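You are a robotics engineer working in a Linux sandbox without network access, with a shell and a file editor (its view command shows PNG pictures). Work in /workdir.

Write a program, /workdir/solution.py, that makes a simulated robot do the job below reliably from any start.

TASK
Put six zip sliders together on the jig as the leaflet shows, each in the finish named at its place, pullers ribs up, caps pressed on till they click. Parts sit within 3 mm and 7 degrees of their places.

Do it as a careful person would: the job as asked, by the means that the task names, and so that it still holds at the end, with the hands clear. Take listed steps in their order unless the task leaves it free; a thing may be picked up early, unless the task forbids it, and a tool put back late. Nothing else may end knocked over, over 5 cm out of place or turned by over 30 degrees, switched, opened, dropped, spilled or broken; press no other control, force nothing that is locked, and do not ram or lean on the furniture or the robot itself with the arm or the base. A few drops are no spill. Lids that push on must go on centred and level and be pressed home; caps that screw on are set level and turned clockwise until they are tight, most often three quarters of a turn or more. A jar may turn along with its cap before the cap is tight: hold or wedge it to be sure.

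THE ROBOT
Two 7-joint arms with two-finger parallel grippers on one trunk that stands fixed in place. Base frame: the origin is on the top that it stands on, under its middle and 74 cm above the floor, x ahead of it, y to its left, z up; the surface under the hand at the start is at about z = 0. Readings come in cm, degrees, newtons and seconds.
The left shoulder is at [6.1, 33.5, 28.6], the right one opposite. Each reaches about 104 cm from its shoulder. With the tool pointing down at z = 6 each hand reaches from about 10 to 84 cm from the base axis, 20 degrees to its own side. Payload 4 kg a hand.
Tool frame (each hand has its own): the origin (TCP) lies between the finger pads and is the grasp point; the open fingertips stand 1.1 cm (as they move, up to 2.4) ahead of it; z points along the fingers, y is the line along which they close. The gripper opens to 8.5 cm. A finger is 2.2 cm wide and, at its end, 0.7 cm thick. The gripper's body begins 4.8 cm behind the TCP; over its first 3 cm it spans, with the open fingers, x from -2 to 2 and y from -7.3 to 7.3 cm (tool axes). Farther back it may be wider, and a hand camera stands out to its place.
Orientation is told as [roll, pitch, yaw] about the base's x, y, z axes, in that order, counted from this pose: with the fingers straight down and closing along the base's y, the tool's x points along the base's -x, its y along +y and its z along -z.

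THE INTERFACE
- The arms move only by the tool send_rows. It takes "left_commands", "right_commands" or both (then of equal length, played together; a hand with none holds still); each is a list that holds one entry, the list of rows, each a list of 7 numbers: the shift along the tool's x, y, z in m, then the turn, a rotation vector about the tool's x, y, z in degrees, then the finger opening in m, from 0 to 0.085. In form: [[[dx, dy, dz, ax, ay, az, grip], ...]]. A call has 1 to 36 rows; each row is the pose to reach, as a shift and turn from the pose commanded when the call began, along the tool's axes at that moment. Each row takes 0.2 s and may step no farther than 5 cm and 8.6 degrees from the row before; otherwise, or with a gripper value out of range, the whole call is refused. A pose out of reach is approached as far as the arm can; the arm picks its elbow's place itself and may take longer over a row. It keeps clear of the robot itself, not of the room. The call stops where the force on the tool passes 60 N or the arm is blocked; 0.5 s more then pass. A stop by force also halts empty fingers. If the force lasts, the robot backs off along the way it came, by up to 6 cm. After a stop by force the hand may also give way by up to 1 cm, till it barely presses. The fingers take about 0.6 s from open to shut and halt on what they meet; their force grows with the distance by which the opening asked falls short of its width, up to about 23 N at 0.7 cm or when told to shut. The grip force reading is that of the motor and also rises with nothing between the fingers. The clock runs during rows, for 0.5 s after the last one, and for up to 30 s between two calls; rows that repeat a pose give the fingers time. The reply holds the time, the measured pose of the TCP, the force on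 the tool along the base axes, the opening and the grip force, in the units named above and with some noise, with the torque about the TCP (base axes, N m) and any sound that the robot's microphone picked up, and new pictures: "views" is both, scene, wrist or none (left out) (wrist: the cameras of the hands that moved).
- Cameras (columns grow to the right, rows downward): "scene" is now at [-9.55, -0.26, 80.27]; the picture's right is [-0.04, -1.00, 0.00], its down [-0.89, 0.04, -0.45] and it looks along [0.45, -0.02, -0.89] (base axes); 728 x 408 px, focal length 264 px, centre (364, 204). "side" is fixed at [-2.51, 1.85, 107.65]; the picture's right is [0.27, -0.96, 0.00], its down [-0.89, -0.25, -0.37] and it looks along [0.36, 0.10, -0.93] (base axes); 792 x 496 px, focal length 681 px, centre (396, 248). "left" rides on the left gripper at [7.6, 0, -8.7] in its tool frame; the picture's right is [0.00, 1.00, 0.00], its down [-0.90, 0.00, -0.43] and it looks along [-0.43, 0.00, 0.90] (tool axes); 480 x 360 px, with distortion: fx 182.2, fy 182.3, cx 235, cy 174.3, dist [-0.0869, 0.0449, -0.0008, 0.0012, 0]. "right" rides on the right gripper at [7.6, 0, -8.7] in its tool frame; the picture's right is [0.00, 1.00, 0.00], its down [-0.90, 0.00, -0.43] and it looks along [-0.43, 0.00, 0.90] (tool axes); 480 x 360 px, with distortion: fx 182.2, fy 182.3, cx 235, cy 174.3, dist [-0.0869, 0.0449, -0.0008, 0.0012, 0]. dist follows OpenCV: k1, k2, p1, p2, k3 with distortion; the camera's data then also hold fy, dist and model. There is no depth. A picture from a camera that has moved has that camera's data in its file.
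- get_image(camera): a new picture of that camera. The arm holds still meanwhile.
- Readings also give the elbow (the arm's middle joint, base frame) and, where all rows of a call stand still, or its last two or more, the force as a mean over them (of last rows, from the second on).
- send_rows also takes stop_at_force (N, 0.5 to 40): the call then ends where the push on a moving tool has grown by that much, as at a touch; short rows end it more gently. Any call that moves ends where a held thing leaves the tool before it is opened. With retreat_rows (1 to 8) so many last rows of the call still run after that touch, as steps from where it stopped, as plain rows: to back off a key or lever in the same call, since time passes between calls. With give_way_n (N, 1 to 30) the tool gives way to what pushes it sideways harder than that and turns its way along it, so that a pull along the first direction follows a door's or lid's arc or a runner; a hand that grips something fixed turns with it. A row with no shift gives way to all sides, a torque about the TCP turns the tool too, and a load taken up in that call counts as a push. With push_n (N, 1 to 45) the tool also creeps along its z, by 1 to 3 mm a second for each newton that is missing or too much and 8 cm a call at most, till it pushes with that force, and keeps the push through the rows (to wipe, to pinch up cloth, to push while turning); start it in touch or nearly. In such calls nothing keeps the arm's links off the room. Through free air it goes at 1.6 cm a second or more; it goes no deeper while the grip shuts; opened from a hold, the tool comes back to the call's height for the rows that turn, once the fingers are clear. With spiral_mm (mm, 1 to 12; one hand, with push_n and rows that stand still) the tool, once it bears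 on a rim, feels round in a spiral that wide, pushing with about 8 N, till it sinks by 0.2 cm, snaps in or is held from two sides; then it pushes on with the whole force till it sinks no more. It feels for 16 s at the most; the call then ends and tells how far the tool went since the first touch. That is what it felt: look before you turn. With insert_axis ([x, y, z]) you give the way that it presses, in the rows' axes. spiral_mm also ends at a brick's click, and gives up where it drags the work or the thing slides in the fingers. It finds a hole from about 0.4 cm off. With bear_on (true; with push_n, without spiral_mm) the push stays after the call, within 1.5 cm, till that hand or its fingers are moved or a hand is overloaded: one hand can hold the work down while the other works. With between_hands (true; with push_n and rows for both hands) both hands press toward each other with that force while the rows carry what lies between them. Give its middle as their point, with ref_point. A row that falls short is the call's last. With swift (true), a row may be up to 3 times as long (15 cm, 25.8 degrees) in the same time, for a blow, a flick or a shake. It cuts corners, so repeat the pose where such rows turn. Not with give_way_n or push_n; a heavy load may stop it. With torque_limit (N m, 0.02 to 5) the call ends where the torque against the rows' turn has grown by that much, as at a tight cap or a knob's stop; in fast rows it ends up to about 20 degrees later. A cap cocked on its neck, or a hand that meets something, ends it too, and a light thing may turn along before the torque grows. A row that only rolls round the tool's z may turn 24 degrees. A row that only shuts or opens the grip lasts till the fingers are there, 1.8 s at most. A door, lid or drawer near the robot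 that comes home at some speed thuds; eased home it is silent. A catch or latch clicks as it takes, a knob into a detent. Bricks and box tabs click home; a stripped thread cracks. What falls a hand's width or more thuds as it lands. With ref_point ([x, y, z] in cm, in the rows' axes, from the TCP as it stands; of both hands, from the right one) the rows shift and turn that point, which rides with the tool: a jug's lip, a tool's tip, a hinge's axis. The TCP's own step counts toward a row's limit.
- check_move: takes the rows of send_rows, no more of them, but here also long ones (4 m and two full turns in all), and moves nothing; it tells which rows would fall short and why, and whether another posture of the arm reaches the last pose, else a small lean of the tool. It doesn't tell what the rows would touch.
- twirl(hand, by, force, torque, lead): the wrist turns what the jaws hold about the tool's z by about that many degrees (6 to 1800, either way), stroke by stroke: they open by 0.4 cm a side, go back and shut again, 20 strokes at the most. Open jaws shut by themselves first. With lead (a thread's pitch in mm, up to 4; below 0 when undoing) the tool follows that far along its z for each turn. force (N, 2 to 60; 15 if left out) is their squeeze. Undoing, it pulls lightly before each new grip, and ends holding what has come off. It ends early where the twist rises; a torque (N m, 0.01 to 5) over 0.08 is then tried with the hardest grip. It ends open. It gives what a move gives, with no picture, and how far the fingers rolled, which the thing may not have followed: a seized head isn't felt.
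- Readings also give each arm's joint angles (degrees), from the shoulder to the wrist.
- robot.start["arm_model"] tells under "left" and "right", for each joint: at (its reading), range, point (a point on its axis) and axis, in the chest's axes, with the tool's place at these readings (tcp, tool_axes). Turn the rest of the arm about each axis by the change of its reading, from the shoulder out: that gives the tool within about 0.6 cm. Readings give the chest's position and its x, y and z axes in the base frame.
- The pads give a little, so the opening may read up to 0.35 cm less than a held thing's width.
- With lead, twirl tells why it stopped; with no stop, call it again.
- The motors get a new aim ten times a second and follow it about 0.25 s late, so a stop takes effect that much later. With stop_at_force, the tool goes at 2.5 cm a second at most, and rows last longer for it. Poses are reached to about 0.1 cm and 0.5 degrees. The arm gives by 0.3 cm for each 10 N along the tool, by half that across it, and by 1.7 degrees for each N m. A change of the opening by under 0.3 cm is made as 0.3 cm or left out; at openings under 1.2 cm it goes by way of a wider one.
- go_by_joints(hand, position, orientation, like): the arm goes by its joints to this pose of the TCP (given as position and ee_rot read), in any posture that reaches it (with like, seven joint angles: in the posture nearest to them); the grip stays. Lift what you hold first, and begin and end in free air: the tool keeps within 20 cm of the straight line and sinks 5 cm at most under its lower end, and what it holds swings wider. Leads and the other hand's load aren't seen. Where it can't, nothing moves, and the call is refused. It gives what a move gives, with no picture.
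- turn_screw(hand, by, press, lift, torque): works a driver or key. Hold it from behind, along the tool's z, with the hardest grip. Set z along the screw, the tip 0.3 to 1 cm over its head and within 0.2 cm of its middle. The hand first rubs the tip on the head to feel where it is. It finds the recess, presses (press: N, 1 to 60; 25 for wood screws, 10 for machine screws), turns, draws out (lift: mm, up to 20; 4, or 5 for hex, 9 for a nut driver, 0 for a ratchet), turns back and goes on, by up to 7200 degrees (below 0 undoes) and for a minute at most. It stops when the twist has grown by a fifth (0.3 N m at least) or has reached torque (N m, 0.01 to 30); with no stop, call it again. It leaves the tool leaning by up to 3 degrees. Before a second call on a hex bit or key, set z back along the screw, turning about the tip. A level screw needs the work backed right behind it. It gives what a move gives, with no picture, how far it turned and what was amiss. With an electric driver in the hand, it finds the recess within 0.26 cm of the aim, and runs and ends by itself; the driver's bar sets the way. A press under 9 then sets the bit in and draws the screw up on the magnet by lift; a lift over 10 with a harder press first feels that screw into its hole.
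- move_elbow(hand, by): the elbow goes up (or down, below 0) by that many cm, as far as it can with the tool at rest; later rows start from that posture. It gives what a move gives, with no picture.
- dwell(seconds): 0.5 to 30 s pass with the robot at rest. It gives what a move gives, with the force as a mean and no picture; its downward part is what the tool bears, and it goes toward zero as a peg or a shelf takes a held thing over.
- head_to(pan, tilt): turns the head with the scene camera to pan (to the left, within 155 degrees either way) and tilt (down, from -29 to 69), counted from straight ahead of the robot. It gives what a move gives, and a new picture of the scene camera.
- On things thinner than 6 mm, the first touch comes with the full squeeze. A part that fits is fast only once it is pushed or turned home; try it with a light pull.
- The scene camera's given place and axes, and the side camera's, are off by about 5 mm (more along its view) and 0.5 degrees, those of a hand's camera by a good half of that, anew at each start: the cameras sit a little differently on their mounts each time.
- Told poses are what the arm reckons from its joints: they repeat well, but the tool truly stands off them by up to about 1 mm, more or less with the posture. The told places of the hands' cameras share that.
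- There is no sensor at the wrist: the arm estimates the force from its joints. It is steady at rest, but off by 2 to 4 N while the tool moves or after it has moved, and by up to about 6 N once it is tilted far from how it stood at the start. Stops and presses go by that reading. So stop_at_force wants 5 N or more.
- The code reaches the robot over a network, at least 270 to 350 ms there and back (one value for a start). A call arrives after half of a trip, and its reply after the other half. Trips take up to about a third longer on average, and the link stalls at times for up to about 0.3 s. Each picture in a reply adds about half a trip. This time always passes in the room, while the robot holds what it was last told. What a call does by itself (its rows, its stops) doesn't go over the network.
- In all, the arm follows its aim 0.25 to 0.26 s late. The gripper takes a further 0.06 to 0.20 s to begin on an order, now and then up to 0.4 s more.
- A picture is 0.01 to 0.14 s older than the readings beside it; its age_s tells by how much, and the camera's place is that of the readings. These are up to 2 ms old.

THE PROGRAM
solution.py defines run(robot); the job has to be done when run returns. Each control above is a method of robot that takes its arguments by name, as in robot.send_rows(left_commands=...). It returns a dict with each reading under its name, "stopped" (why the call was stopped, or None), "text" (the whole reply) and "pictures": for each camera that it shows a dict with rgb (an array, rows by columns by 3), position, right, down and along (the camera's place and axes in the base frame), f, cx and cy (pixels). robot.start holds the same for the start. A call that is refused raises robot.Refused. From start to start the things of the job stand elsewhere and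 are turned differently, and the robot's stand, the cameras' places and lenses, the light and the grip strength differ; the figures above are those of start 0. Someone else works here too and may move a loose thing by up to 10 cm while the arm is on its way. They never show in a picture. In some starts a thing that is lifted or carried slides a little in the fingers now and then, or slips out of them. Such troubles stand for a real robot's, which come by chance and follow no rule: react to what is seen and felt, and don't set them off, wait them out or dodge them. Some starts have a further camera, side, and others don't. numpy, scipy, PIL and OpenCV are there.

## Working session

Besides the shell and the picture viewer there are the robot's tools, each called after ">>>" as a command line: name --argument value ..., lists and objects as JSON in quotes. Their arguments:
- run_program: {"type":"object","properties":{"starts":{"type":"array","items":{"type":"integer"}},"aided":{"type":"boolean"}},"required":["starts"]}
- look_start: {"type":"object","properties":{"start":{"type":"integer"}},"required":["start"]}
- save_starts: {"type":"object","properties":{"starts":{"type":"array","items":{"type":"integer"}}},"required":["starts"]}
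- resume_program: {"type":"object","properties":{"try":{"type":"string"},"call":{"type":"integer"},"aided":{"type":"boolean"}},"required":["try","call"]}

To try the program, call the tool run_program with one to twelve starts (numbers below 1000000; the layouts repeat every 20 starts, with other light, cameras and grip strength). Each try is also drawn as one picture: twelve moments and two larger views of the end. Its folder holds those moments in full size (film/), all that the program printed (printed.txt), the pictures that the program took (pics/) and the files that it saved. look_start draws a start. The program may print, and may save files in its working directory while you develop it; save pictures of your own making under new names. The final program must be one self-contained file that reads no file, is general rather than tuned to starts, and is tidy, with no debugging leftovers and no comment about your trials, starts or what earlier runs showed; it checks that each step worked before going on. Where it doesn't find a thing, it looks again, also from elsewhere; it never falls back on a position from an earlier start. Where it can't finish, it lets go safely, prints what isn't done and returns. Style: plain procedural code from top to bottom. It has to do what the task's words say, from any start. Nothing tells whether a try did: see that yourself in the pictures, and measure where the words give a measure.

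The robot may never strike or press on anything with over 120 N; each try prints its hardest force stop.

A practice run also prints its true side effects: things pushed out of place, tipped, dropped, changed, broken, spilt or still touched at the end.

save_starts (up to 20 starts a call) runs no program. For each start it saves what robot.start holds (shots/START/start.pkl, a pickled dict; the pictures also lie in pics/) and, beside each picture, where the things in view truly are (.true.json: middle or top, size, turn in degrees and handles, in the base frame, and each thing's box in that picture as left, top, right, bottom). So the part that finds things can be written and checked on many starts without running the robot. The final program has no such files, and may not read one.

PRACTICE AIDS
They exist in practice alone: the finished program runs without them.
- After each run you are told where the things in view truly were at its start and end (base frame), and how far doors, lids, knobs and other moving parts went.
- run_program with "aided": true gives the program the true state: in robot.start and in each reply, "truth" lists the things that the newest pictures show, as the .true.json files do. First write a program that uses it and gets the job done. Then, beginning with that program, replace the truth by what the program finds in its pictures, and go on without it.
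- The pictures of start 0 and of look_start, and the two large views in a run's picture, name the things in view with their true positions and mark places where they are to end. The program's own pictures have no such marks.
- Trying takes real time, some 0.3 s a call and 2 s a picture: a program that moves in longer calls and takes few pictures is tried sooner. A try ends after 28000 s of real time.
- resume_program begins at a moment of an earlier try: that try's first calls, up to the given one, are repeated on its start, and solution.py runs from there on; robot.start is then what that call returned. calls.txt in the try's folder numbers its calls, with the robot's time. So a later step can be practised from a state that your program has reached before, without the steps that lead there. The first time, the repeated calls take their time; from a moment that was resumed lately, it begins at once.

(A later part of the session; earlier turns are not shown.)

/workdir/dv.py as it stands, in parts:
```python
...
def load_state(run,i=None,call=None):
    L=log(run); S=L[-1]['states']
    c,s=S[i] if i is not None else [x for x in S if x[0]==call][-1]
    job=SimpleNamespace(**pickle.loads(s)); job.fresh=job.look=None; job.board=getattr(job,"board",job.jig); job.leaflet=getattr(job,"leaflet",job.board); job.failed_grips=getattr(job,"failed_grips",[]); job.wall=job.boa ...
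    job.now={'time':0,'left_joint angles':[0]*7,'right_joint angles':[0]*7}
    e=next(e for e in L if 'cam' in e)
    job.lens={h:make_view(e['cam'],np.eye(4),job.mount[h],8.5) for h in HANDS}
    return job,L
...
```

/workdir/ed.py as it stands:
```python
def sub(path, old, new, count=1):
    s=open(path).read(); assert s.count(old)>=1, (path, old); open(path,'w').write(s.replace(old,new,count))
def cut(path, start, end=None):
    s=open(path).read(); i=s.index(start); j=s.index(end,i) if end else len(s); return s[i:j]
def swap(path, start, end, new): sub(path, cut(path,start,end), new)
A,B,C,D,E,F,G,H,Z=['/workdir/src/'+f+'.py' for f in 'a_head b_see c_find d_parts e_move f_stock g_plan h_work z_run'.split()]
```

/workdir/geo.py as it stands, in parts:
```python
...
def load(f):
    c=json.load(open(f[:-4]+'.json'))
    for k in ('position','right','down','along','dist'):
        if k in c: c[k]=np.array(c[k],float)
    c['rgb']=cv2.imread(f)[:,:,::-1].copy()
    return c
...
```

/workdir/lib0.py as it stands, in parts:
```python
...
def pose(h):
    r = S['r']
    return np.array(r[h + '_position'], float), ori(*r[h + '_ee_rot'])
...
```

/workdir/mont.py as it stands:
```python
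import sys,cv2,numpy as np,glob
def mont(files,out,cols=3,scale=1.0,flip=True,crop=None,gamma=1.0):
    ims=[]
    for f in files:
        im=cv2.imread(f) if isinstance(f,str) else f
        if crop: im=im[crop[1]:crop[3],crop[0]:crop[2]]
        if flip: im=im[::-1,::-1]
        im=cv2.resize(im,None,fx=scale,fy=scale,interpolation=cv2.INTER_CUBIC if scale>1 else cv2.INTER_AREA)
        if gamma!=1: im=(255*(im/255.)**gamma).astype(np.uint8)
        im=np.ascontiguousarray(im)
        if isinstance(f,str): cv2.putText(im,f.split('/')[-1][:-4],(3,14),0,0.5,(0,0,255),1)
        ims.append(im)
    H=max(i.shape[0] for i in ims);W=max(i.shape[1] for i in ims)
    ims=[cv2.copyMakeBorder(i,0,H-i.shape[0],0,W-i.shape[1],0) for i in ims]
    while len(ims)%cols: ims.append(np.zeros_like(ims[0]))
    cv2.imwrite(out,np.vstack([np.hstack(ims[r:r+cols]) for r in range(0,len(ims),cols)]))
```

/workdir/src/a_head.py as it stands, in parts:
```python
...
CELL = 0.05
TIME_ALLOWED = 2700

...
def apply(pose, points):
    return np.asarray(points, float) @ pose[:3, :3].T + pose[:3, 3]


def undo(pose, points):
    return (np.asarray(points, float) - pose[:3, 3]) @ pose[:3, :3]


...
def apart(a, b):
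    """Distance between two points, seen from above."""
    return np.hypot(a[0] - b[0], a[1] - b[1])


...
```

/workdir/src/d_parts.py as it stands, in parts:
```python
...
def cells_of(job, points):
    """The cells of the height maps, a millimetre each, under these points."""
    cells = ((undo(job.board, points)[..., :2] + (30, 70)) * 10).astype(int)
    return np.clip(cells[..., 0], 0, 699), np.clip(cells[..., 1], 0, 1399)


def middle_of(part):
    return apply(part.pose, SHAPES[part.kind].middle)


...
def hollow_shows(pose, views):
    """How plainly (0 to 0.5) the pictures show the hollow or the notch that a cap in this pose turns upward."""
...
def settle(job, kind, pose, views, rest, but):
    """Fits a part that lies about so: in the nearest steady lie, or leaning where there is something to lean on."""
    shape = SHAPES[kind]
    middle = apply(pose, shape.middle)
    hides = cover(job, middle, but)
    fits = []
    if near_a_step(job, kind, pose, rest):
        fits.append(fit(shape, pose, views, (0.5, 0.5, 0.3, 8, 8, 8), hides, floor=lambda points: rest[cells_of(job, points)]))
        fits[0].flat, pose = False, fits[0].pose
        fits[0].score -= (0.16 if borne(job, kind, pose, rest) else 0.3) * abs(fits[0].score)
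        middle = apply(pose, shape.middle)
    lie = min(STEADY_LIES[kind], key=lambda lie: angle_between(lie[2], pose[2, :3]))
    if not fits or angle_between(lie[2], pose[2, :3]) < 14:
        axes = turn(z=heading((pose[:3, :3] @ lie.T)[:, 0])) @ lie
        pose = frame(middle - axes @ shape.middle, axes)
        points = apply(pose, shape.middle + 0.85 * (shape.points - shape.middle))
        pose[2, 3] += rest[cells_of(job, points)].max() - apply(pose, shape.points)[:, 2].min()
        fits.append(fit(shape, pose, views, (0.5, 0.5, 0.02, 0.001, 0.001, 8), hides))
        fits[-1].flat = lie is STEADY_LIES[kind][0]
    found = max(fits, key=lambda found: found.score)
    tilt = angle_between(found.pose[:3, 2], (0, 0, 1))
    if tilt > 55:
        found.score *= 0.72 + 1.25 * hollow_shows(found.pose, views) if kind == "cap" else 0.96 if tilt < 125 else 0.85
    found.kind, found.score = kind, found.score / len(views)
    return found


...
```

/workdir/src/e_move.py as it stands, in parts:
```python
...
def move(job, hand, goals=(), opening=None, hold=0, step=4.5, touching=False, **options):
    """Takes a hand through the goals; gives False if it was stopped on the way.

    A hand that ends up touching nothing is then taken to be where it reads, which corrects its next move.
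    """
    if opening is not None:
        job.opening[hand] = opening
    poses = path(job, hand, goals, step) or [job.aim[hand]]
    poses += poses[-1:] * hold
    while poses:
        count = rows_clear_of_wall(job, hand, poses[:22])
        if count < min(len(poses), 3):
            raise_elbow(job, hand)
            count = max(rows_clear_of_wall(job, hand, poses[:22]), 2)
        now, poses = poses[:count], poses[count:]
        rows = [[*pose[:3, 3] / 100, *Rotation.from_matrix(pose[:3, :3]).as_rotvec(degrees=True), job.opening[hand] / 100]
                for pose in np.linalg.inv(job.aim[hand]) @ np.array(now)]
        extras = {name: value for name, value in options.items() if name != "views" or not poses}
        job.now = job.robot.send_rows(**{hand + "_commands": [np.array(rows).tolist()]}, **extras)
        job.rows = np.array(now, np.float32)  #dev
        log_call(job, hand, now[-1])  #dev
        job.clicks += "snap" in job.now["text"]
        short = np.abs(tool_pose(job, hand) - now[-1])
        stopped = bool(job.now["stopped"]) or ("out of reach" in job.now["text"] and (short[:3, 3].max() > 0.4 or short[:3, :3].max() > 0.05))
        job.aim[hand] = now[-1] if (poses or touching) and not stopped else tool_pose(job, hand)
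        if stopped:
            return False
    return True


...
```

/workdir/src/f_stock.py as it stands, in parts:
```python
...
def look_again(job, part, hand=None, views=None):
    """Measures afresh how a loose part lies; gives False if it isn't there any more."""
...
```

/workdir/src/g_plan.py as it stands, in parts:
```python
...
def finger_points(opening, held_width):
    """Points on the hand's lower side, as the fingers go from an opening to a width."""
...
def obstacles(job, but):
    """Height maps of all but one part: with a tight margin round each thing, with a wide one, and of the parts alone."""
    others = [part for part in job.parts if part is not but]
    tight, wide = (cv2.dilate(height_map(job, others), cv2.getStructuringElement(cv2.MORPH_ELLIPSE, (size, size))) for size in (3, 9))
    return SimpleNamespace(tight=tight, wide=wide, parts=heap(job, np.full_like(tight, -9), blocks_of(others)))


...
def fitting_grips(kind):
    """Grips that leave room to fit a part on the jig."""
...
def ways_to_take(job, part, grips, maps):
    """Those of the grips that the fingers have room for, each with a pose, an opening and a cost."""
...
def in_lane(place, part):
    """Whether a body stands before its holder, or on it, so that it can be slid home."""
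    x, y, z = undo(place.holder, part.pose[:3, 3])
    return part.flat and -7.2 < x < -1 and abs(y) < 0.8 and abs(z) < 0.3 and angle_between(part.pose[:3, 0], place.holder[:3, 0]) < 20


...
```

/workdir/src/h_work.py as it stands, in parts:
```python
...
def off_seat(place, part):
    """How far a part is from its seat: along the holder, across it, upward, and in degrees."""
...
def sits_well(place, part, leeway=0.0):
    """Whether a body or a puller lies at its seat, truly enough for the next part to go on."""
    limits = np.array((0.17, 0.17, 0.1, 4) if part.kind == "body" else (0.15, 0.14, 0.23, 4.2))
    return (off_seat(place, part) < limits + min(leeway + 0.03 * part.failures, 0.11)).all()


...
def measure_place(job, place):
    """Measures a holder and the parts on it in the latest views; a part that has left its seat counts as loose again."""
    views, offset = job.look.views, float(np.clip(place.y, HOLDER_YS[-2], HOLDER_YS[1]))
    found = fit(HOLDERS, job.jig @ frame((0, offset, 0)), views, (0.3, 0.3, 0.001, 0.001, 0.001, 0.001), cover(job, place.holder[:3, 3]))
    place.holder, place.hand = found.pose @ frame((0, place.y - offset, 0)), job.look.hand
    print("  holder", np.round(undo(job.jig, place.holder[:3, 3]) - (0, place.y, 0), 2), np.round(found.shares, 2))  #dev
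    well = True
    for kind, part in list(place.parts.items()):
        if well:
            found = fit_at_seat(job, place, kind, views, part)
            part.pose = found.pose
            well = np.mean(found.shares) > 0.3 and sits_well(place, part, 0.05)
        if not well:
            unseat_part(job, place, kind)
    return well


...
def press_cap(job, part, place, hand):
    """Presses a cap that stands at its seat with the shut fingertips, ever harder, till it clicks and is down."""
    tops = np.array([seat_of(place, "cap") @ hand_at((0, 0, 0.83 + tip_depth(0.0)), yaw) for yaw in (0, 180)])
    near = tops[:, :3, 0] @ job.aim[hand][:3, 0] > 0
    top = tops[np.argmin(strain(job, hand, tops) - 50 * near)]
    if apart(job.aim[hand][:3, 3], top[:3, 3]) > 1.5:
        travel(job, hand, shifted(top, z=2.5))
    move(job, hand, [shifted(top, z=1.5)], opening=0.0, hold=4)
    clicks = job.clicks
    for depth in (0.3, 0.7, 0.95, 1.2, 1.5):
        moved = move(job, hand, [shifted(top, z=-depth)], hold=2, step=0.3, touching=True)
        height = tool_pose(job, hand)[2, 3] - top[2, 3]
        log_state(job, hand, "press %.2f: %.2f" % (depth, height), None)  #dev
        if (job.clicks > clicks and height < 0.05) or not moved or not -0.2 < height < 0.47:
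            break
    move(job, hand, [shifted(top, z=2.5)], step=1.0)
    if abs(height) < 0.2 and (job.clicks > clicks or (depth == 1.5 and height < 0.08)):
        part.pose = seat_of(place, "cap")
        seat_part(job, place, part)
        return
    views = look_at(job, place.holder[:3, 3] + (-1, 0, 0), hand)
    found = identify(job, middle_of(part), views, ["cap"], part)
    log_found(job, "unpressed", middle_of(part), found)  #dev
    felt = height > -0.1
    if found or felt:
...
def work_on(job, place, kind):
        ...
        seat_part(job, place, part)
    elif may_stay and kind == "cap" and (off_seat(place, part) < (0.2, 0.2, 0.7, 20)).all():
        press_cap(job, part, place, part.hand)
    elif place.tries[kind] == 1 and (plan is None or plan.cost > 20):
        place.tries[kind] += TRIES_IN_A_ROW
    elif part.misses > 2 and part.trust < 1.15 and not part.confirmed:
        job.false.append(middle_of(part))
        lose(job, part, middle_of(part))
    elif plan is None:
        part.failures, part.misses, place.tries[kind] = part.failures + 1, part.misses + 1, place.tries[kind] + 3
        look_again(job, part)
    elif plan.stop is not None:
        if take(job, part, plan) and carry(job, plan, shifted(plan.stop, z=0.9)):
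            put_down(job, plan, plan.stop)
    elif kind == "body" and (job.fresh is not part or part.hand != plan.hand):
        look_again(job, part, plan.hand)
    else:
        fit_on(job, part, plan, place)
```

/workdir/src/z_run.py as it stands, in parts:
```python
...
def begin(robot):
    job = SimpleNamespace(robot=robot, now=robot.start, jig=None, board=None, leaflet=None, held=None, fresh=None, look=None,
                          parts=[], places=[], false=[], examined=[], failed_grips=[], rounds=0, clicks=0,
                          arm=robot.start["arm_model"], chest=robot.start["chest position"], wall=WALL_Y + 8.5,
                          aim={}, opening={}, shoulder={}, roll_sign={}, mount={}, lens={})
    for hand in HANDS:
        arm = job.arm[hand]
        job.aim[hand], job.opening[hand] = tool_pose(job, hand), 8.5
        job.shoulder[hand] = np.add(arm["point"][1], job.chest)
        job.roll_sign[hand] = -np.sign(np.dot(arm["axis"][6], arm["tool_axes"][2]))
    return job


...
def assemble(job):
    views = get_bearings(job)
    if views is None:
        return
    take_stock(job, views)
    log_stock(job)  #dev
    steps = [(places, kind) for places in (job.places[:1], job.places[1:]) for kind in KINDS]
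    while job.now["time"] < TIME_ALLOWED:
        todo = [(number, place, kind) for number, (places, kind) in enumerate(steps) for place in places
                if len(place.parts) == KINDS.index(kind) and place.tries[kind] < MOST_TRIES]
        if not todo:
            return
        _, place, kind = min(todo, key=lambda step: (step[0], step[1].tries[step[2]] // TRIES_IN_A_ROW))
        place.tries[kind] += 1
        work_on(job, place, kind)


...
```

```bash
cd /workdir; cat stress2.py; for s in 100 103 108 109 111 114 117 118; do echo == $s; grep -E 'STRESS|lost|!!|END|Not done|^PLAN.*(down|None|t[1-9][0-9]+ (left|right))' runs/027_start$s/printed.txt | grep -v -E "snap|out of reach" | cut -c1-170; done
```

```text
_rng = np.random.default_rng()
_skim, _move, _plan_grip = skim, move, plan_grip
DROP, DONE = [], {}
def plan_grip(job, part, place, may_fit=True):
    if part.kind == "puller" and part.ribs == "up" and ("flip", id(place)) not in DONE and sum(DONE[k] for k in DONE if k[0] == "flip") < 1:
        DONE["flip", id(place)] = _rng.random() < 0.35
        if DONE["flip", id(place)]:
            print("  STRESS flip", part.finish); part.ribs = "down"
    return _plan_grip(job, part, place, may_fit)
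def skim(job, plan, goal):
    way = _skim(job, plan, goal); kind = job.held.kind
    if _rng.random() < {"body": 0.25, "puller": 0.25, "cap": 0.45}[kind] and len(way) > 6 and DONE.get((kind,), 0) < {"body": 1, "puller": 2, "cap": 2}[kind] and angle_between(plan.pose[:3, 2], (0, 0, -1)) < 20 and job.held.pose[2, 2] > 0.9 and job.held.ribs != "down":
        DONE[kind,] = DONE.get((kind,), 0) + 1
        DROP.append(plan)
    return way
def move(job, hand, goals=(), *a, **k):
    if not DROP:
        return _move(job, hand, goals, *a, **k)
    plan = DROP.pop()
    i = int(_rng.integers(2, len(goals) - 3))
    _move(job, hand, goals[:i])
    if job.held.kind != "puller":
        middle = undo(job.held.grip, SHAPES[job.held.kind].middle)
        for pitch in (55, 40, 25, 0):
            pose = shifted(goals[i] @ frame(middle, turn(y=pitch)) @ frame(-middle), z=_rng.uniform(1.0, 2.5))
            if strain(job, hand, pose[None])[0] < 30: break
        _move(job, hand, [shifted(goals[i], z=1.0), pose])
        print("  STRESS drop", job.held.finish, job.held.kind, _pose(job.held.kind, held_pose(job, hand)))
        _move(job, hand, opening=plan.width + 1.3, hold=3)
    else:
        print("  STRESS drop", job.held.finish, job.held.kind, _pose(job.held.kind, held_pose(job, hand)))
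        _move(job, hand, goals[i:i + 3], opening=plan.width + 1.3)
    _move(job, hand, [shifted(job.aim[hand], z=1.5)])
    _move(job, hand, opening=0.0, hold=3)
    return False
== 100
  STRESS drop gold body [32.37, 30.54, 5.93] y-17 t0
lost gold body [34.4, 33.6, 4.0]
  STRESS flip gold
  STRESS drop gold cap [27.12, -9.05, 5.7] y34 t0
lost gold cap [27.1, -12.5, 3.6]
  STRESS drop gold cap [27.31, 15.58, 4.73] y3 t55
lost gold cap [27.2, 12.1, 3.6]
PLAN t820 c308 5 gold body [51.53, 31.59, 1.26] y148 t20 left w3.4 o5.0 cost 16.1 lean 4 stop [27.11, -10.5, 2.93] y-0 t11
PLAN t1001 c385 5 gold puller down [44.52, 11.03, 1.88] y-4 t0 left w6.0 o7.6 cost 22.1 lean 42 stop [44.69, 11.23, 2.59] y-0 t110
PLAN t1001 c385 5 gold puller down [44.52, 11.03, 1.88] y-4 t0 left w6.0 o7.6 cost 22.1 lean 42 stop [44.69, 11.23, 2.59] y-0 t110
PLAN t1040 c399 5 gold puller None [44.61, 11.9, 1.92] y-2 t0 left w6.0 o7.6 cost 12.1 lean 15 stop [44.69, 11.23, 1.98] y-0 t0
PLAN t1052 c402 5 gold puller down [44.59, 11.94, 1.92] y-1 t0 left w6.0 o7.6 cost 22.0 lean 68 stop [44.69, 11.23, 2.69] y-0 t110
  !! call 421 left [38.19, -13.79, 7.1] aim [34.8, -11.5, 7.2] stopped in row 20 (left hand): the held thing left the tool; the comma []
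lost gold puller [40.3, -15.2, 4.5]
PLAN t1141 c431 5 gold puller None [40.69, -15.51, 0.98] y0 t0 right w6.0 o7.6 cost 20.6 lean 0 stop [44.62, -9.57, 1.98] y-0 t0
lost gold puller [40.7, -15.5, 1.0]
END t 1456.9 calls 569 pictures 210 cpu 113 MB 405
== 103
  STRESS flip gold
PLAN t511 c171 1 black body [19.51, 13.11, 1.26] y158 t16 right w1.7 o3.3 cost 12.0 lean 11 stop [27.12, 11.95, 2.74] y0 t0
PLAN t702 c248 4 silver body [20.3, 35.31, 1.42] y-128 t27 left w3.4 o5.0 cost 23.2 lean 29 stop [27.13, -4.85, 3.0] y-30 t22
PLAN t702 c248 5 gold body [36.92, 37.86, 1.09] y19 t30 left w3.4 o5.0 cost 13.9 lean 10 stop [27.13, -10.45, 2.99] y0 t20
PLAN t768 c274 4 silver body [20.3, 35.31, 1.42] y-128 t27 left w3.4 o5.0 cost 23.2 lean 29 stop [27.13, -4.85, 3.0] y-30 t22
  STRESS drop silver puller [41.45, -4.3, 4.77] y2 t0
lost silver puller [39.9, -4.4, 4.8]
PLAN t1082 c395 4 silver puller [40.54, -4.31, 1.45] y2 t10 right w1.7 o3.3 cost 1.9 lean 7 FIT
PLAN t1119 c411 5 gold puller down [44.54, 11.23, 1.92] y-3 t0 left w6.0 o7.6 cost 22.1 lean 42 stop [44.62, 11.36, 2.69] y0 t110
PLAN t1119 c411 5 gold puller down [44.54, 11.23, 1.92] y-3 t0 left w6.0 o7.6 cost 22.1 lean 42 stop [44.62, 11.36, 2.69] y0 t110
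PLAN t1165 c427 5 gold puller None [44.57, 12.18, 1.93] y0 t0 left w1.7 o3.3 cost 11.6 lean 15 stop [44.62, 11.36, 1.98] y0 t0
PLAN t1178 c430 5 gold puller down [44.58, 12.18, 1.92] y0 t0 left w6.0 o7.6 cost 22.1 lean 68 stop [44.62, 11.36, 2.69] y0 t110
  STRESS drop gold puller [44.35, 8.93, 3.36] y1 t4
lost gold puller [44.3, 7.1, 3.4]
  STRESS drop silver cap [27.22, 4.51, 5.98] y4 t25
lost silver cap [27.2, 1.0, 3.6]
  STRESS drop silver cap [27.94, 4.8, 6.11] y-140 t55
lost silver cap [27.9, 4.9, 4.5]
lost silver cap [26.0, -17.6, 1.3]
END t 1699.0 calls 646 pictures 264 cpu 150 MB 404
== 108
  STRESS flip gold
  !! call 174 left [28.93, 12.67, 5.85] aim [28.9, 12.7, 5.8] stopped in row 2 (left hand): the held thing left the tool; the comman []
PLAN t667 c189 0 gold puller [28.81, 12.46, 3.23] y0 t17 right w1.7 o3.3 cost 12.9 lean 18 FIT
  STRESS drop gold puller [37.48, 11.8, 3.87] y132 t11
lost gold puller [37.6, 11.0, 4.0]
  STRESS drop gold puller [38.22, 6.17, 3.52] y0 t0
lost gold puller [38.1, 7.8, 3.4]
PLAN t1070 c320 0 gold puller [28.72, 12.62, 3.41] y-0 t30 left w1.7 o3.3 cost 8.3 lean 25 FIT
PLAN t1112 c332 0 gold puller [28.13, 12.48, 3.27] y-178 t19 right w1.7 o3.3 cost 15.6 lean 14 FIT
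PLAN t1160 c346 0 gold puller [28.91, 12.56, 3.27] y-1 t11 right w1.7 o3.3 cost 9.4 lean 22 FIT
  !! call 492 left [23.52, 28.93, 5.74] aim [22.4, 3.9, 7.3] stopped in row 8 (left hand): the held thing left the tool; the comman []
lost gold body [23.3, 32.8, 4.0]
PLAN t1779 c589 5 gold puller down [39.47, 6.15, 1.93] y-3 t0 left w6.0 o7.6 cost 22.1 lean 42 stop [39.63, 6.34, 2.69] y0 t110
PLAN t1779 c589 5 gold puller down [39.47, 6.15, 1.93] y-3 t0 left w6.0 o7.6 cost 22.1 lean 42 stop [39.63, 6.34, 2.69] y0 t110
PLAN t1822 c603 5 gold puller None [39.6, 7.18, 1.93] y-0 t0 left w1.7 o3.3 cost 11.7 lean 15 stop [39.63, 6.34, 1.98] y0 t0
PLAN t1834 c606 5 gold puller down [39.61, 7.18, 1.9] y-0 t0 left w6.0 o7.6 cost 22.1 lean 68 stop [39.63, 6.34, 2.69] y0 t110
  STRESS drop silver cap [33.97, -28.78, 4.89] y38 t0
lost silver cap [32.8, -31.9, 3.6]
  STRESS drop silver cap [39.06, -1.92, 5.75] y4 t40
lost silver cap [38.4, -5.3, 3.6]
PLAN t2184 c749 4 silver cap [39.91, -0.15, 1.31] y118 t90 left w2.2 o3.9 cost 58.4 lean 35 stop [22.25, -9.99, 2.42] y-92 t94
PLAN t2232 c769 4 silver cap [39.91, -0.15, 1.31] y118 t90 left w2.2 o3.9 cost 58.4 lean 35 stop [22.25, -9.99, 2.42] y-92 t94
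  !! call 778 left [37.02, -14.07, 5.94] aim [32.4, -21.1, 6.3] stopped in row 11 (left hand): the held thing left the tool; the comma []
lost silver cap [38.4, -10.6, 3.6]
END t 2360.9 calls 818 pictures 318 cpu 310 MB 394
== 109
  STRESS drop gold cap [36.98, -22.2, 5.34] y-166 t0
lost gold cap [37.0, -23.9, 3.6]
PLAN t704 c247 0 gold cap [24.63, 12.52, 3.54] y4 t14 right w2.1 o3.7 cost 10.3 lean 13 stop [22.13, 9.76, 2.34] y0 t0
  STRESS drop silver body [21.15, 13.56, 7.2] y-26 t42
lost silver body [21.0, 17.0, 4.7]
PLAN t1068 c391 3 black body [14.07, 18.2, 1.07] y-92 t90 right w3.4 o5.0 cost 19.7 lean 31 stop [22.18, -4.24, 3.35] y0 t36
PLAN t1201 c444 5 gold body [30.02, 32.1, 1.38] y83 t26 left w1.7 o3.3 cost 13.9 lean 20 stop [22.21, -15.44, 2.74] y0 t0
  STRESS flip black
  STRESS drop silver puller [39.55, 6.5, 3.43] y2 t0
lost silver puller [39.6, 4.8, 3.4]
PLAN t1376 c515 3 black puller down [39.5, 1.1, 1.87] y1 t0 left w6.0 o7.6 cost 21.6 lean 42 stop [39.66, 1.21, 2.59] y0 t110
PLAN t1441 c541 3 black puller down [39.5, 1.1, 1.87] y1 t0 left w6.0 o7.6 cost 21.6 lean 42 stop [39.66, 1.21, 2.59] y0 t110
  !! call 548 left [39.64, 2.62, 3.47] aim [39.7, 2.7, 2.6] stopped in row 3 (left hand): the force on the tool changed by as much []
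PLAN t1479 c555 3 black puller None [39.66, 2.09, 1.89] y-1 t0 left w6.0 o7.6 cost 12.0 lean 15 stop [39.66, 1.21, 1.98] y0 t0
PLAN t1488 c558 3 black puller down [39.57, 2.1, 1.71] y-1 t2 left w6.0 o7.6 cost 21.9 lean 67 stop [39.66, 1.21, 2.69] y0 t110
  !! call 561 left [39.66, 3.77, 3.35] aim [39.6, 2.9, 3.0] stopped in row 3 (left hand): the force on the tool changed by as much []
PLAN t1517 c567 3 black puller None [39.65, 2.07, 1.88] y-1 t0 left w6.0 o7.6 cost 12.0 lean 15 stop [39.66, 1.21, 1.98] y0 t0
PLAN t1526 c570 3 black puller down [39.58, 2.08, 1.73] y-1 t1 left w6.0 o7.6 cost 22.6 lean 42 stop [39.66, 1.21, 2.63] y0 t104
PLAN t1547 c575 3 black puller None [39.63, 2.06, 1.87] y-1 t0 left w6.0 o7.6 cost 12.0 lean 15 stop [39.66, 1.21, 1.98] y0 t0
PLAN t1555 c578 3 black puller down [39.57, 2.08, 1.73] y-1 t2 left w6.0 o7.6 cost 22.5 lean 42 stop [39.66, 1.21, 2.63] y0 t104
  STRESS drop black cap [21.38, -15.03, 5.85] y108 t55
lost black cap [21.4, -16.7, 3.6]
PLAN t1714 c634 1 black cap [23.31, -15.43, 2.29] y96 t180 left w2.1 o3.7 cost 56.4 lean 40 stop [22.14, 6.96, 3.14] y-90 t110
PLAN t1765 c651 1 black cap [22.42, 6.89, 2.31] y91 t90 left w2.1 o3.7 cost 24.0 lean 10 stop [22.2, -12.64, 2.48] y-180 t25
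PLAN t1906 c705 3 black cap [14.78, -30.61, 0.4] y99 t90 right w2.1 o3.7 cost 52.1 lean 40 stop [22.18, -4.24, 2.41] y120 t100
  !! call 761 right [22.24, -12.56, 5.02] aim [22.2, -12.6, 4.6] stopped in row 3 (right hand): the force on the tool changed by as muc []
PLAN t2091 c786 3 black cap [14.78, -30.61, 0.4] y99 t90 right w2.1 o3.7 cost 52.1 lean 40 stop [22.18, -4.24, 2.41] y120 t100
PLAN t2122 c798 3 black cap [22.11, -4.24, 2.3] y122 t90 left w2.1 o3.7 cost 25.4 lean 10 stop [22.18, -7.04, 2.66] y150 t25
END t 2209.4 calls 833 pictures 299 cpu 174 MB 375
== 111
  STRESS drop gold body [28.05, 15.79, 5.76] y6 t0
lost gold body [29.2, 18.9, 4.0]
  !! call 155 right [31.72, -22.13, 5.77] aim [27.2, -1.5, 5.8] stopped in row 9 (right hand): the held thing left the tool; the comma []
lost gold cap [35.2, -23.2, 3.6]
  STRESS drop gold cap [26.63, -8.8, 6.02] y86 t25
lost gold cap [26.7, -11.2, 3.6]
PLAN t580 c190 0 gold cap [28.8, -8.8, 2.31] y80 t180 right w2.1 o3.7 cost 51.4 lean 10 stop [27.12, 9.84, 2.72] y-180 t105
PLAN t620 c204 0 gold cap [27.09, 9.61, 2.32] y-180 t90 right w2.1 o3.7 cost 18.7 lean 0 stop [27.12, 9.84, 2.85] y-180 t25
  !! call 284 right [27.07, 9.9, 6.29] aim [28.7, 1.4, 5.4] stopped in row 11 (right hand): the held thing left the tool; the comm []
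lost silver body [24.9, 13.1, 5.1]
PLAN t887 c317 3 black body [49.47, 32.63, 1.28] y15 t37 left w3.4 o5.0 cost 13.5 lean 11 stop [27.19, -4.16, 3.06] y0 t26
PLAN t1018 c369 5 gold body [28.26, 17.25, 1.96] y2 t90 left w3.4 o5.0 cost 20.1 lean 21 stop [27.24, -15.36, 3.11] y0 t40
PLAN t1018 c369 5 gold body [28.26, 17.25, 1.96] y2 t90 left w3.4 o5.0 cost 20.1 lean 21 stop [27.24, -15.36, 3.11] y0 t40
  STRESS drop black puller [44.7, 6.97, 3.53] y1 t0
lost black puller [43.1, 7.0, 4.7]
  STRESS drop black puller [44.61, -4.13, 3.46] y-2 t0
lost black puller [43.1, -4.2, 4.7]
  STRESS flip silver
PLAN t1289 c481 4 silver puller down [44.54, -9.07, 1.87] y3 t0 left w6.0 o7.6 cost 22.8 lean 62 stop [44.66, 1.32, 2.7] y0 t104
PLAN t1324 c494 4 silver puller down [44.54, -9.07, 1.87] y3 t0 left w6.0 o7.6 cost 22.5 lean 62 stop [44.67, -1.28, 2.7] y0 t104
PLAN t1360 c508 4 silver puller None [44.57, -1.9, 1.9] y1 t0 left w6.0 o7.6 cost 12.0 lean 15 stop [44.67, -1.28, 1.98] y0 t0
PLAN t1368 c511 4 silver puller down [44.61, -1.88, 1.9] y1 t0 left w6.0 o7.6 cost 21.7 lean 68 stop [44.67, -1.28, 2.69] y0 t110
  !! call 514 left [44.62, -0.25, 3.51] aim [44.6, -1.0, 3.1] stopped in row 2 (left hand): the force on the tool changed by as much []
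PLAN t1397 c521 4 silver puller None [44.61, -1.9, 1.89] y1 t0 left w6.0 o7.6 cost 12.0 lean 15 stop [44.67, -1.28, 1.98] y0 t0
PLAN t1405 c524 4 silver puller down [44.6, -1.89, 1.88] y1 t0 left w6.0 o7.6 cost 22.2 lean 36 stop [44.67, -1.28, 2.63] y0 t104
PLAN t1422 c529 4 silver puller None [44.59, -1.92, 1.89] y1 t0 left w6.0 o7.6 cost 12.0 lean 15 stop [44.67, -1.28, 1.98] y0 t0
PLAN t1430 c532 4 silver puller down [44.59, -1.88, 1.89] y1 t0 left w6.0 o7.6 cost 22.2 lean 36 stop [44.67, -1.28, 2.63] y0 t104
  !! call 539 left [44.66, 0.16, 3.46] aim [44.7, 0.2, 2.8] stopped in row 3 (left hand): the force on the tool changed by as much []
  STRESS drop gold cap [27.17, 9.24, 5.61] y0 t25
lost gold cap [27.2, 5.7, 3.6]
  !! call 700 left [32.4, -15.16, 6.58] aim [29.2, -15.3, 5.6] stopped in row 3 (left hand): the held thing left the tool; the comman []
lost gold body [31.1, -15.3, 4.6]
END t 1995.4 calls 760 pictures 282 cpu 160 MB 348
== 114
  STRESS drop gold body [27.18, 20.8, 5.53] y7 t0
lost gold body [27.4, 24.1, 4.0]
  STRESS drop gold cap [27.27, 10.32, 5.29] y2 t25
lost gold cap [27.2, 6.8, 3.6]
  STRESS drop gold cap [27.49, 14.0, 4.89] y0 t0
lost gold cap [27.9, 10.4, 3.6]
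PLAN t893 c324 5 gold body [27.15, 23.35, 1.69] y-4 t151 right w3.4 o5.0 cost 47.3 lean 0 stop [27.11, -10.56, 3.12] y60 t96
PLAN t893 c324 5 gold body [27.15, 23.35, 1.69] y-4 t151 right w3.4 o5.0 cost 47.3 lean 0 stop [27.11, -10.56, 3.12] y60 t96
PLAN t936 c339 5 gold body [27.21, -10.59, 2.94] y61 t90 left w3.4 o5.0 cost 19.6 lean 21 stop [27.11, -10.56, 3.11] y-0 t40
  STRESS drop black puller [43.08, 0.68, 4.74] y-2 t0
lost black puller [41.5, 0.6, 4.7]
  STRESS flip gold
PLAN t1207 c446 5 gold puller down [44.42, 0.77, 1.89] y-1 t0 left w6.0 o7.6 cost 22.1 lean 42 stop [44.63, 0.8, 2.59] y-0 t110
PLAN t1207 c446 5 gold puller down [44.42, 0.77, 1.89] y-1 t0 left w6.0 o7.6 cost 22.1 lean 42 stop [44.63, 0.8, 2.59] y-0 t110
  !! call 453 left [44.66, 2.24, 3.39] aim [44.6, 2.3, 2.6] stopped in row 3 (left hand): the force on the tool changed by as much []
PLAN t1249 c460 5 gold puller None [44.6, 1.64, 1.93] y-2 t0 left w1.7 o3.3 cost 11.7 lean 15 stop [44.63, 0.8, 1.98] y-0 t0
PLAN t1258 c463 5 gold puller down [44.6, 1.64, 1.92] y-1 t0 left w6.0 o7.6 cost 22.1 lean 42 stop [44.63, 0.8, 2.59] y-0 t110
  !! call 470 left [44.69, 2.24, 3.47] aim [44.6, 2.3, 2.6] stopped in row 3 (left hand): the force on the tool changed by as much []
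END t 1593.7 calls 607 pictures 212 cpu 109 MB 348
== 117
lost gold body [40.3, 32.2, 0.8]
  STRESS drop gold body [27.26, 11.63, 5.59] y0 t0
lost gold body [28.4, 14.3, 4.0]
  STRESS flip gold
  STRESS drop gold puller [42.19, 9.6, 3.33] y-0 t0
lost gold puller [42.0, 11.3, 3.3]
PLAN t520 c175 0 gold puller down [44.5, 1.17, 1.91] y-3 t0 left w6.0 o7.6 cost 21.8 lean 42 stop [44.67, 1.33, 2.59] y-0 t110
PLAN t568 c189 0 gold puller None [44.74, 2.09, 1.92] y-1 t0 left w1.7 o3.3 cost 11.7 lean 15 stop [44.67, 1.33, 1.98] y-0 t0
PLAN t577 c192 0 gold puller down [44.76, 2.11, 1.91] y-0 t0 left w6.0 o7.6 cost 21.8 lean 68 stop [44.67, 1.33, 2.69] y-0 t110
PLAN t889 c318 4 silver body [19.54, 4.03, 1.13] y-66 t18 left w1.7 o3.3 cost 13.5 lean 10 stop [27.17, -14.87, 2.74] y-0 t0
PLAN t944 c342 5 gold body [47.94, 27.61, 1.25] y136 t21 left w3.4 o5.0 cost 13.0 lean 16 stop [27.17, -20.47, 3.07] y-0 t14
  STRESS drop black puller [44.66, 1.86, 3.51] y1 t0
lost black puller [43.1, 1.9, 4.2]
PLAN t1200 c447 5 gold puller [41.5, 9.73, 0.99] y-1 t0 None
PLAN t1200 c447 5 gold puller [41.5, 9.73, 0.99] y-1 t0 None
PLAN t1209 c450 5 gold puller [41.5, 9.72, 0.98] y-1 t0 None
  STRESS drop black cap [27.15, -7.01, 5.79] y151 t55
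lost black cap [27.1, -7.2, 3.6]
  STRESS drop silver cap [27.24, -14.89, 5.88] y-65 t55
lost silver cap [27.2, -14.9, 4.4]
END t 1660.5 calls 645 pictures 239 cpu 128 MB 402
== 118
  STRESS drop gold body [22.09, 16.24, 5.3] y-0 t55
lost gold body [22.2, 13.4, 4.0]
  STRESS flip gold
  !! call 305 left [23.65, -4.85, 4.93] aim [23.6, -4.8, 4.5] stopped in row 3 (left hand): the force on the tool changed by as much []
PLAN t906 c322 5 gold body [30.15, 37.15, 1.29] y-165 t32 left w1.7 o3.3 cost 11.8 lean 22 stop [22.13, -10.41, 2.74] y0 t0
PLAN t1119 c406 5 gold puller down [39.47, 11.24, 1.89] y-3 t0 left w6.0 o7.6 cost 22.4 lean 42 stop [39.6, 11.41, 2.69] y0 t110
PLAN t1119 c406 5 gold puller down [39.47, 11.24, 1.89] y-3 t0 left w6.0 o7.6 cost 22.4 lean 42 stop [39.6, 11.41, 2.69] y0 t110
PLAN t1159 c420 5 gold puller None [39.55, 12.28, 1.93] y-0 t0 left w1.7 o3.3 cost 11.7 lean 15 stop [39.6, 11.41, 1.98] y0 t0
PLAN t1171 c423 5 gold puller down [39.56, 12.27, 1.91] y-0 t0 left w6.0 o7.6 cost 22.4 lean 68 stop [39.6, 11.41, 2.69] y0 t110
  STRESS drop gold cap [27.93, -15.46, 5.81] y-95 t0
lost gold cap [27.5, -15.0, 3.6]
  STRESS drop silver cap [17.05, -12.31, 5.53] y54 t29
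lost silver cap [16.0, -13.1, 3.6]
PLAN t1543 c576 4 silver cap [17.93, -13.1, 1.33] y73 t90 left w2.1 o3.7 cost 46.4 lean 0 stop [22.13, -7.61, 4.52] y-30 t25
END t 1630.9 calls 611 pictures 213 cpu 108 MB 341
```

```bash
cd /workdir; awk '/^PLAN t4[0-9][0-9] .*puller/{p=1} /^PLAN t520/{p=0} p' runs/027_start117/printed.txt | cut -c1-210; awk '/^PLAN t1200/{p=1} /^PLAN t12[5-9]/{p=0} p' runs/027_start117/printed.txt | cut -c1-210; for s in 100 103 108 109 111 114 117 118; do echo == $s $(grep -E '^  seat p[0-9]+ puller' runs/027_start$s/printed.txt | tail -12 | grep -o 'y-\?[0-9]* t[0-9]*\]' | tr '\n' ' '); done
```

```text
PLAN t450 c147 0 gold puller [44.51, -9.15, 1.93] y-1 t0 left w1.7 o3.3 cost 8.8 lean 15 FIT
  check 0.08 [0.68]
  shut c151 [44.46, -9.11, 4.46] F [-0.2, -0.3, 2.1] w 1.66 
  STRESS drop gold puller [42.19, 9.6, 3.33] y-0 t0
lost gold puller [42.0, 11.3, 3.3]
  examine p99 [40.4, 9.7] gold puller [42.2, 9.84, 0.97] y0 t0 flat s9.8 tr2.3 [0.73, 0.78, 0.7] [1.6, -0.4, 'ribs', 3.2] T[g [0.0, 0.06, 0.03] y1 t0]
PLAN t492 c164 0 gold puller [42.2, 9.84, 0.97] y0 t0 left w6.0 o7.6 cost 22.2 lean 0 stop [44.67, -9.07, 1.98] y-0 t0
  check 0.08 [0.77]
  shut c169 [42.27, 9.87, 3.47] F [-1.9, -1.3, 22.8] w 0.0 
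  again p103 [42.2, 9.8] gold puller [41.5, 9.73, 0.99] y-1 t0 flat s10.1 tr2.4 [0.72, 0.73, 0.6] [1.3, -0.2, 'ribs', 5.7] T[g [-0.0, -0.03, 0.01] y-1 t0]
PLAN t1200 c447 5 gold puller [41.5, 9.73, 0.99] y-1 t0 None
PLAN t1200 c447 5 gold puller [41.5, 9.73, 0.99] y-1 t0 None
  again p194 [41.5, 9.7] gold puller [41.5, 9.72, 0.98] y-1 t0 flat s9.9 tr2.4 [0.71, 0.72, 0.62] [1.4, -0.2, 'ribs', 6.8] T[g [0.0, -0.02, 0.02] y-1 t0]
PLAN t1209 c450 5 gold puller [41.5, 9.72, 0.98] y-1 t0 None
  again p197 [41.5, 9.7] gold puller [41.51, 9.74, 1.0] y-1 t0 flat s10.6 tr2.5 [0.74, 0.7, 0.63] [1.4, -0.2, 'ribs', 5.8] T[g [-0.01, -0.04, 0.0] y-1 t0]
PLAN t1217 c453 5 gold puller [41.51, 9.74, 1.0] y-1 t0 left w1.7 o3.3 cost 15.3 lean 0 FIT
  check 0.07 [0.74]
  shut c458 [41.62, 9.7, 3.32] F [-0.3, -0.1, 8.4] w 1.66 
  laid c463 [33.83, -20.57, 5.51] F [1.1, -0.4, 1.8] w 1.66 
  seat p201 puller [0.07, -0.04, -0.0] [0.8, 2.8, -0.1] s10.4 [0.68, 0.7, 0.69] T[g [0.02, 0.08, 0.06] y0 t0]
  holder [ 0.09 -0.   -0.  ] [0.44 0.34 0.46]
  seat p201 body [-0.03, -0.06, 0.0] [0.0, -0.0, 1.2] s5.3 [0.57, 0.89, 0.77] T[g [0.03, 0.03, -0.0] y0 t0]
== 100 y0 t0] y0 t0] y0 t0] y0 t0] y0 t0] y0 t0] y0 t0] y0 t0] y0 t0] y0 t0]
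== 103 y0 t0] y0 t0] y-1 t0] y0 t0] y0 t0] y0 t0] y0 t0] y-1 t0] y-1 t0] y0 t0] y0 t0] y0 t0]
== 108 y1 t0] y-3 t0] y0 t0] y1 t0] y0 t0] y1 t0] y-1 t0] y-1 t0] y0 t0] y0 t0] y1 t0] y-1 t0]
== 109 y0 t0] y1 t0] y0 t0] y0 t0] y0 t0] y0 t0] y-1 t0] y0 t0] y1 t0] y-1 t0] y0 t0] y0 t0]
== 111 y0 t0] y0 t0] y0 t0] y0 t0] y0 t0] y0 t0] y-1 t0] y0 t0] y-1 t0] y1 t0]
== 114 y0 t0] y0 t0] y0 t0] y0 t0] y0 t0] y0 t0] y0 t0] y1 t0] y0 t0] y0 t0] y1 t0]
== 117 y0 t0] y0 t0] y0 t0] y0 t0] y0 t0] y1 t0] y0 t0] y1 t0] y0 t0]
== 118 y0 t0] y0 t0] y1 t0] y0 t0] y0 t0] y0 t0] y0 t0] y1 t0] y0 t0]
```

```bash
cd /workdir; cat > t54.py <<'E'
from dv import *
job,L=load_state('runs/027_start105',call=171)
part=[p for p in job.parts if p.kind=='body' and p.finish=='gold' and apart(middle_of(p),(26,22.5))<1][0]
place=job.places[0]
print(part.flat,in_lane(place,part),part.regrip,undo(place.holder,part.pose[:3,3]))
maps=obstacles(job,part)
w=ways_to_take(job,part,fitting_grips('body'),maps); print([(x.cost,x.opening) for x in w])
g=fitting_grips('body')[0]
for o in (3.32,2.82,2.37):
    pts=finger_points(o,1.72); P=apply(part.pose@g.grip,pts); h=P[:,2]-maps.tight[cells_of(job,P)]; i=h.argmin(); print(o,h[i],undo(place.holder,P[i]),pts[i])
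E
python t54.py
```

```text
True True False [-1.83 -0.02  0.  ]
[]
3.32 -0.5905322990710604 [ 0.22 -0.94  0.18] [0.47 1.05 2.4 ]
2.82 -0.5905322990710604 [ 0.22 -0.94  0.18] [0.47 1.05 2.4 ]
2.37 -0.5905322990710604 [ 0.22 -0.94  0.18] [0.47 1.05 2.4 ]
```

```bash
cd /workdir; cat bp1.py; cat bp0.py | head -50; cat build.py
```

```text
"""bp1.py [part] : identify on odd pullers"""
import sys
part=sys.argv[1:]; sys.argv[1:]=['pass']
exec(open('bm5.py').read())
cases=pickle.load(open('oddp.pkl','rb')); rng=np.random.default_rng(1); ims=[]; ok=n=0; t0=time.time()
items=[(k,fn,t) for k,v in cases.items() for fn,t in v[:2]]
for j,(k,fn,t) in enumerate(items):
    off=rng.normal(0,.9,2)
    if part and part[0] in('a','b') and j%2!=(part[0]=='b'): continue
    if part and part[0] not in('a','b') and str(j) not in part: continue
    c=pickle.load(open(fn,'rb')); views=[make_view(*p) for p in c['pics']]
    t=next(x for x in c['truth'] if x['centre']==t['centre'])
    c['truth']=[x for x in c['truth'] if x is t or x['name']!=t['name'] or apart(x['centre'],t['centre'])>.5]
    job=job_for(c,t); m=np.array(t['centre'])
    f=identify(job,m+(*off,0),views,['puller'])
    if f and f.trust<1.6 and apart(middle_of(f),m+(*off,0))>.8: f=max(f,identify(job,middle_of(f),views,['puller']) or f,key=lambda f:f.score)
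    good=f and np.linalg.norm(middle_of(f)-m)<.3 and f.trust>=1 and f.finish==t['name'].split()[0] and abs(angle_between(f.pose[:3,2],(0,0,1))-min(t['tilt'],180-t['tilt']))<8
    n+=1; ok+=bool(good)
    if not good or len(part)>1:
        s='%d %s %s %s y%d t%d'%(j,fn[6:-4],t['name'][0],rr(undo(c['jig'],m),1),wrap(t['yaw']+90),t['tilt'])
        r=f and '%s e%s %s tr%.1f %s'%(f.finish[0],rr(middle_of(f)-m),_pose('puller',f.pose).split('] ')[1],f.trust,rr(f.shares))
        print(s,'|',r,flush=True)
        ims+=[overlay(v,[(SHAPES['puller'],f.pose)] if f else [],centre=m,half=(55,55),s=2,text=str(j)) for v in views]
print(ok,'of',n,'%.0fs'%(time.time()-t0))
if ims: show(ims,6,out='v/a.png' if not part or part[0]!='b' else 'v/b.png')
"""list looks at odd pullers -> oddp.pkl"""
from dv import *
import collections
def target(c): return np.mean([(p[1]@p[2])[:3,3] for p in c['pics']],0)
cases=collections.defaultdict(list)
for fn in sorted(glob.glob('bench/*.pkl')):
    c=pickle.load(open(fn,'rb'))
    spots=[w[1:3] for w in c['what'] if w[0]!='seat']
    if not spots: continue
    for t in c['truth']:
        if not t['name'].endswith('puller') or min(apart(t['centre'],s) for s in spots)>3.2: continue
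        x,y,z=undo(c['jig'],t['centre']); tilt=min(t['tilt'],180-t['tilt'])
        rack=abs(x-11.9)<.8 and abs(z)<.15 and tilt<3; seat=abs(x-.9)<.3 and abs(z-1.28)<.15 and tilt<4
        if rack or seat: continue
        cases[fn[6:-8],t['name'],tuple(np.round(t['centre']))].append((fn,t))
pickle.dump(dict(cases),open('oddp.pkl','wb')); print(len(cases),sum(map(len,cases.values())))
import glob,sys
s=''.join(open(f).read() for f in sorted(glob.glob('/workdir/src/*.py')))
if 'final' in sys.argv: s=''.join(l for l in s.splitlines(True) if not l.rstrip().endswith('#dev'))
else:
    s+=open('/workdir/devlog.py').read()
    for f in sys.argv[1:]: s+=open(f).read()
open('/workdir/solution.py','w').write(s); compile(s,'solution.py','exec'); print(len(s.splitlines()),'lines')
```

```bash
cd /workdir; python - <<'E'
import pickle
cases=pickle.load(open('oddp.pkl','rb'))
print(sorted(round(min(t['tilt'],180-t['tilt'])) for k,v in cases.items() for fn,t in v[:1]))
from ed import *
sub(D,"found.score *= 0.72 + 1.25 * hollow_shows(found.pose, views) if kind == \"cap\" else 0.96 if tilt < 125 else 0.85",
 "found.score *= (0.72 + 1.25 * hollow_shows(found.pose, views) if kind == \"cap\"\n                        else 0.75 if kind == \"puller\" else 0.96 if tilt < 125 else 0.85)")
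sub(H,"""    limits = np.array((0.17, 0.17, 0.1, 4) if part.kind == "body" else (0.15, 0.14, 0.23, 4.2))
    return (off_seat(place, part) < limits + min(leeway + 0.03 * part.failures, 0.11)).all()""",
"""    limits = np.array((0.17, 0.17, 0.1, 4) if part.kind == "body" else (0.15, 0.14, 0.23, 4.2))
    return (off_seat(place, part) < limits + np.array((1, 1, 1, 25)) * min(leeway + 0.03 * part.failures, 0.11)).all()""")
sub(H,'sits_well(place, part, 0.05)','sits_well(place, part, 0.07)')
sub(H,"    clicks = job.clicks\n","")
sub(H,"(job.clicks > clicks and height < 0.05)","(job.clicked and height < 0.05)")
sub(H,"(job.clicks > clicks or","(job.clicked or")
sub(E,'job.clicks += "snap" in job.now["text"]','job.clicked |= "snap" in job.now["text"]')
sub(Z,"clicks=0","clicked=False")
sub(Z,"        place.tries[kind] += 1\n","        place.tries[kind], job.clicked = place.tries[kind] + 1, False\n")
sub(H,"""    elif plan is None:
        part.failures""","""    elif kind == "body" and not blockers and job.fresh is not part and sits_well(place, part, 0.11):
        look_again(job, part)
    elif plan is None:
        part.failures""")
sub(A,"TIME_ALLOWED = 2700","TIME_ALLOWED = 3200")
E
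python build.py
```

```text
[0, 0, 0, 0, 0, 0, 0, 0, 0, 0, 0, 0, 0, 0, 0, 0, 0, 0, 0, 0, 0, 0, 0, 0, 0, 0, 6, 6, 6, 9, 9, 9, 10, 10, 11, 13, 13, 14, 14, 15, 15, 16, 17, 17, 17, 18, 20, 21, 22, 22, 26, 27, 28, 33, 35, 37, 90]
1828 lines
```

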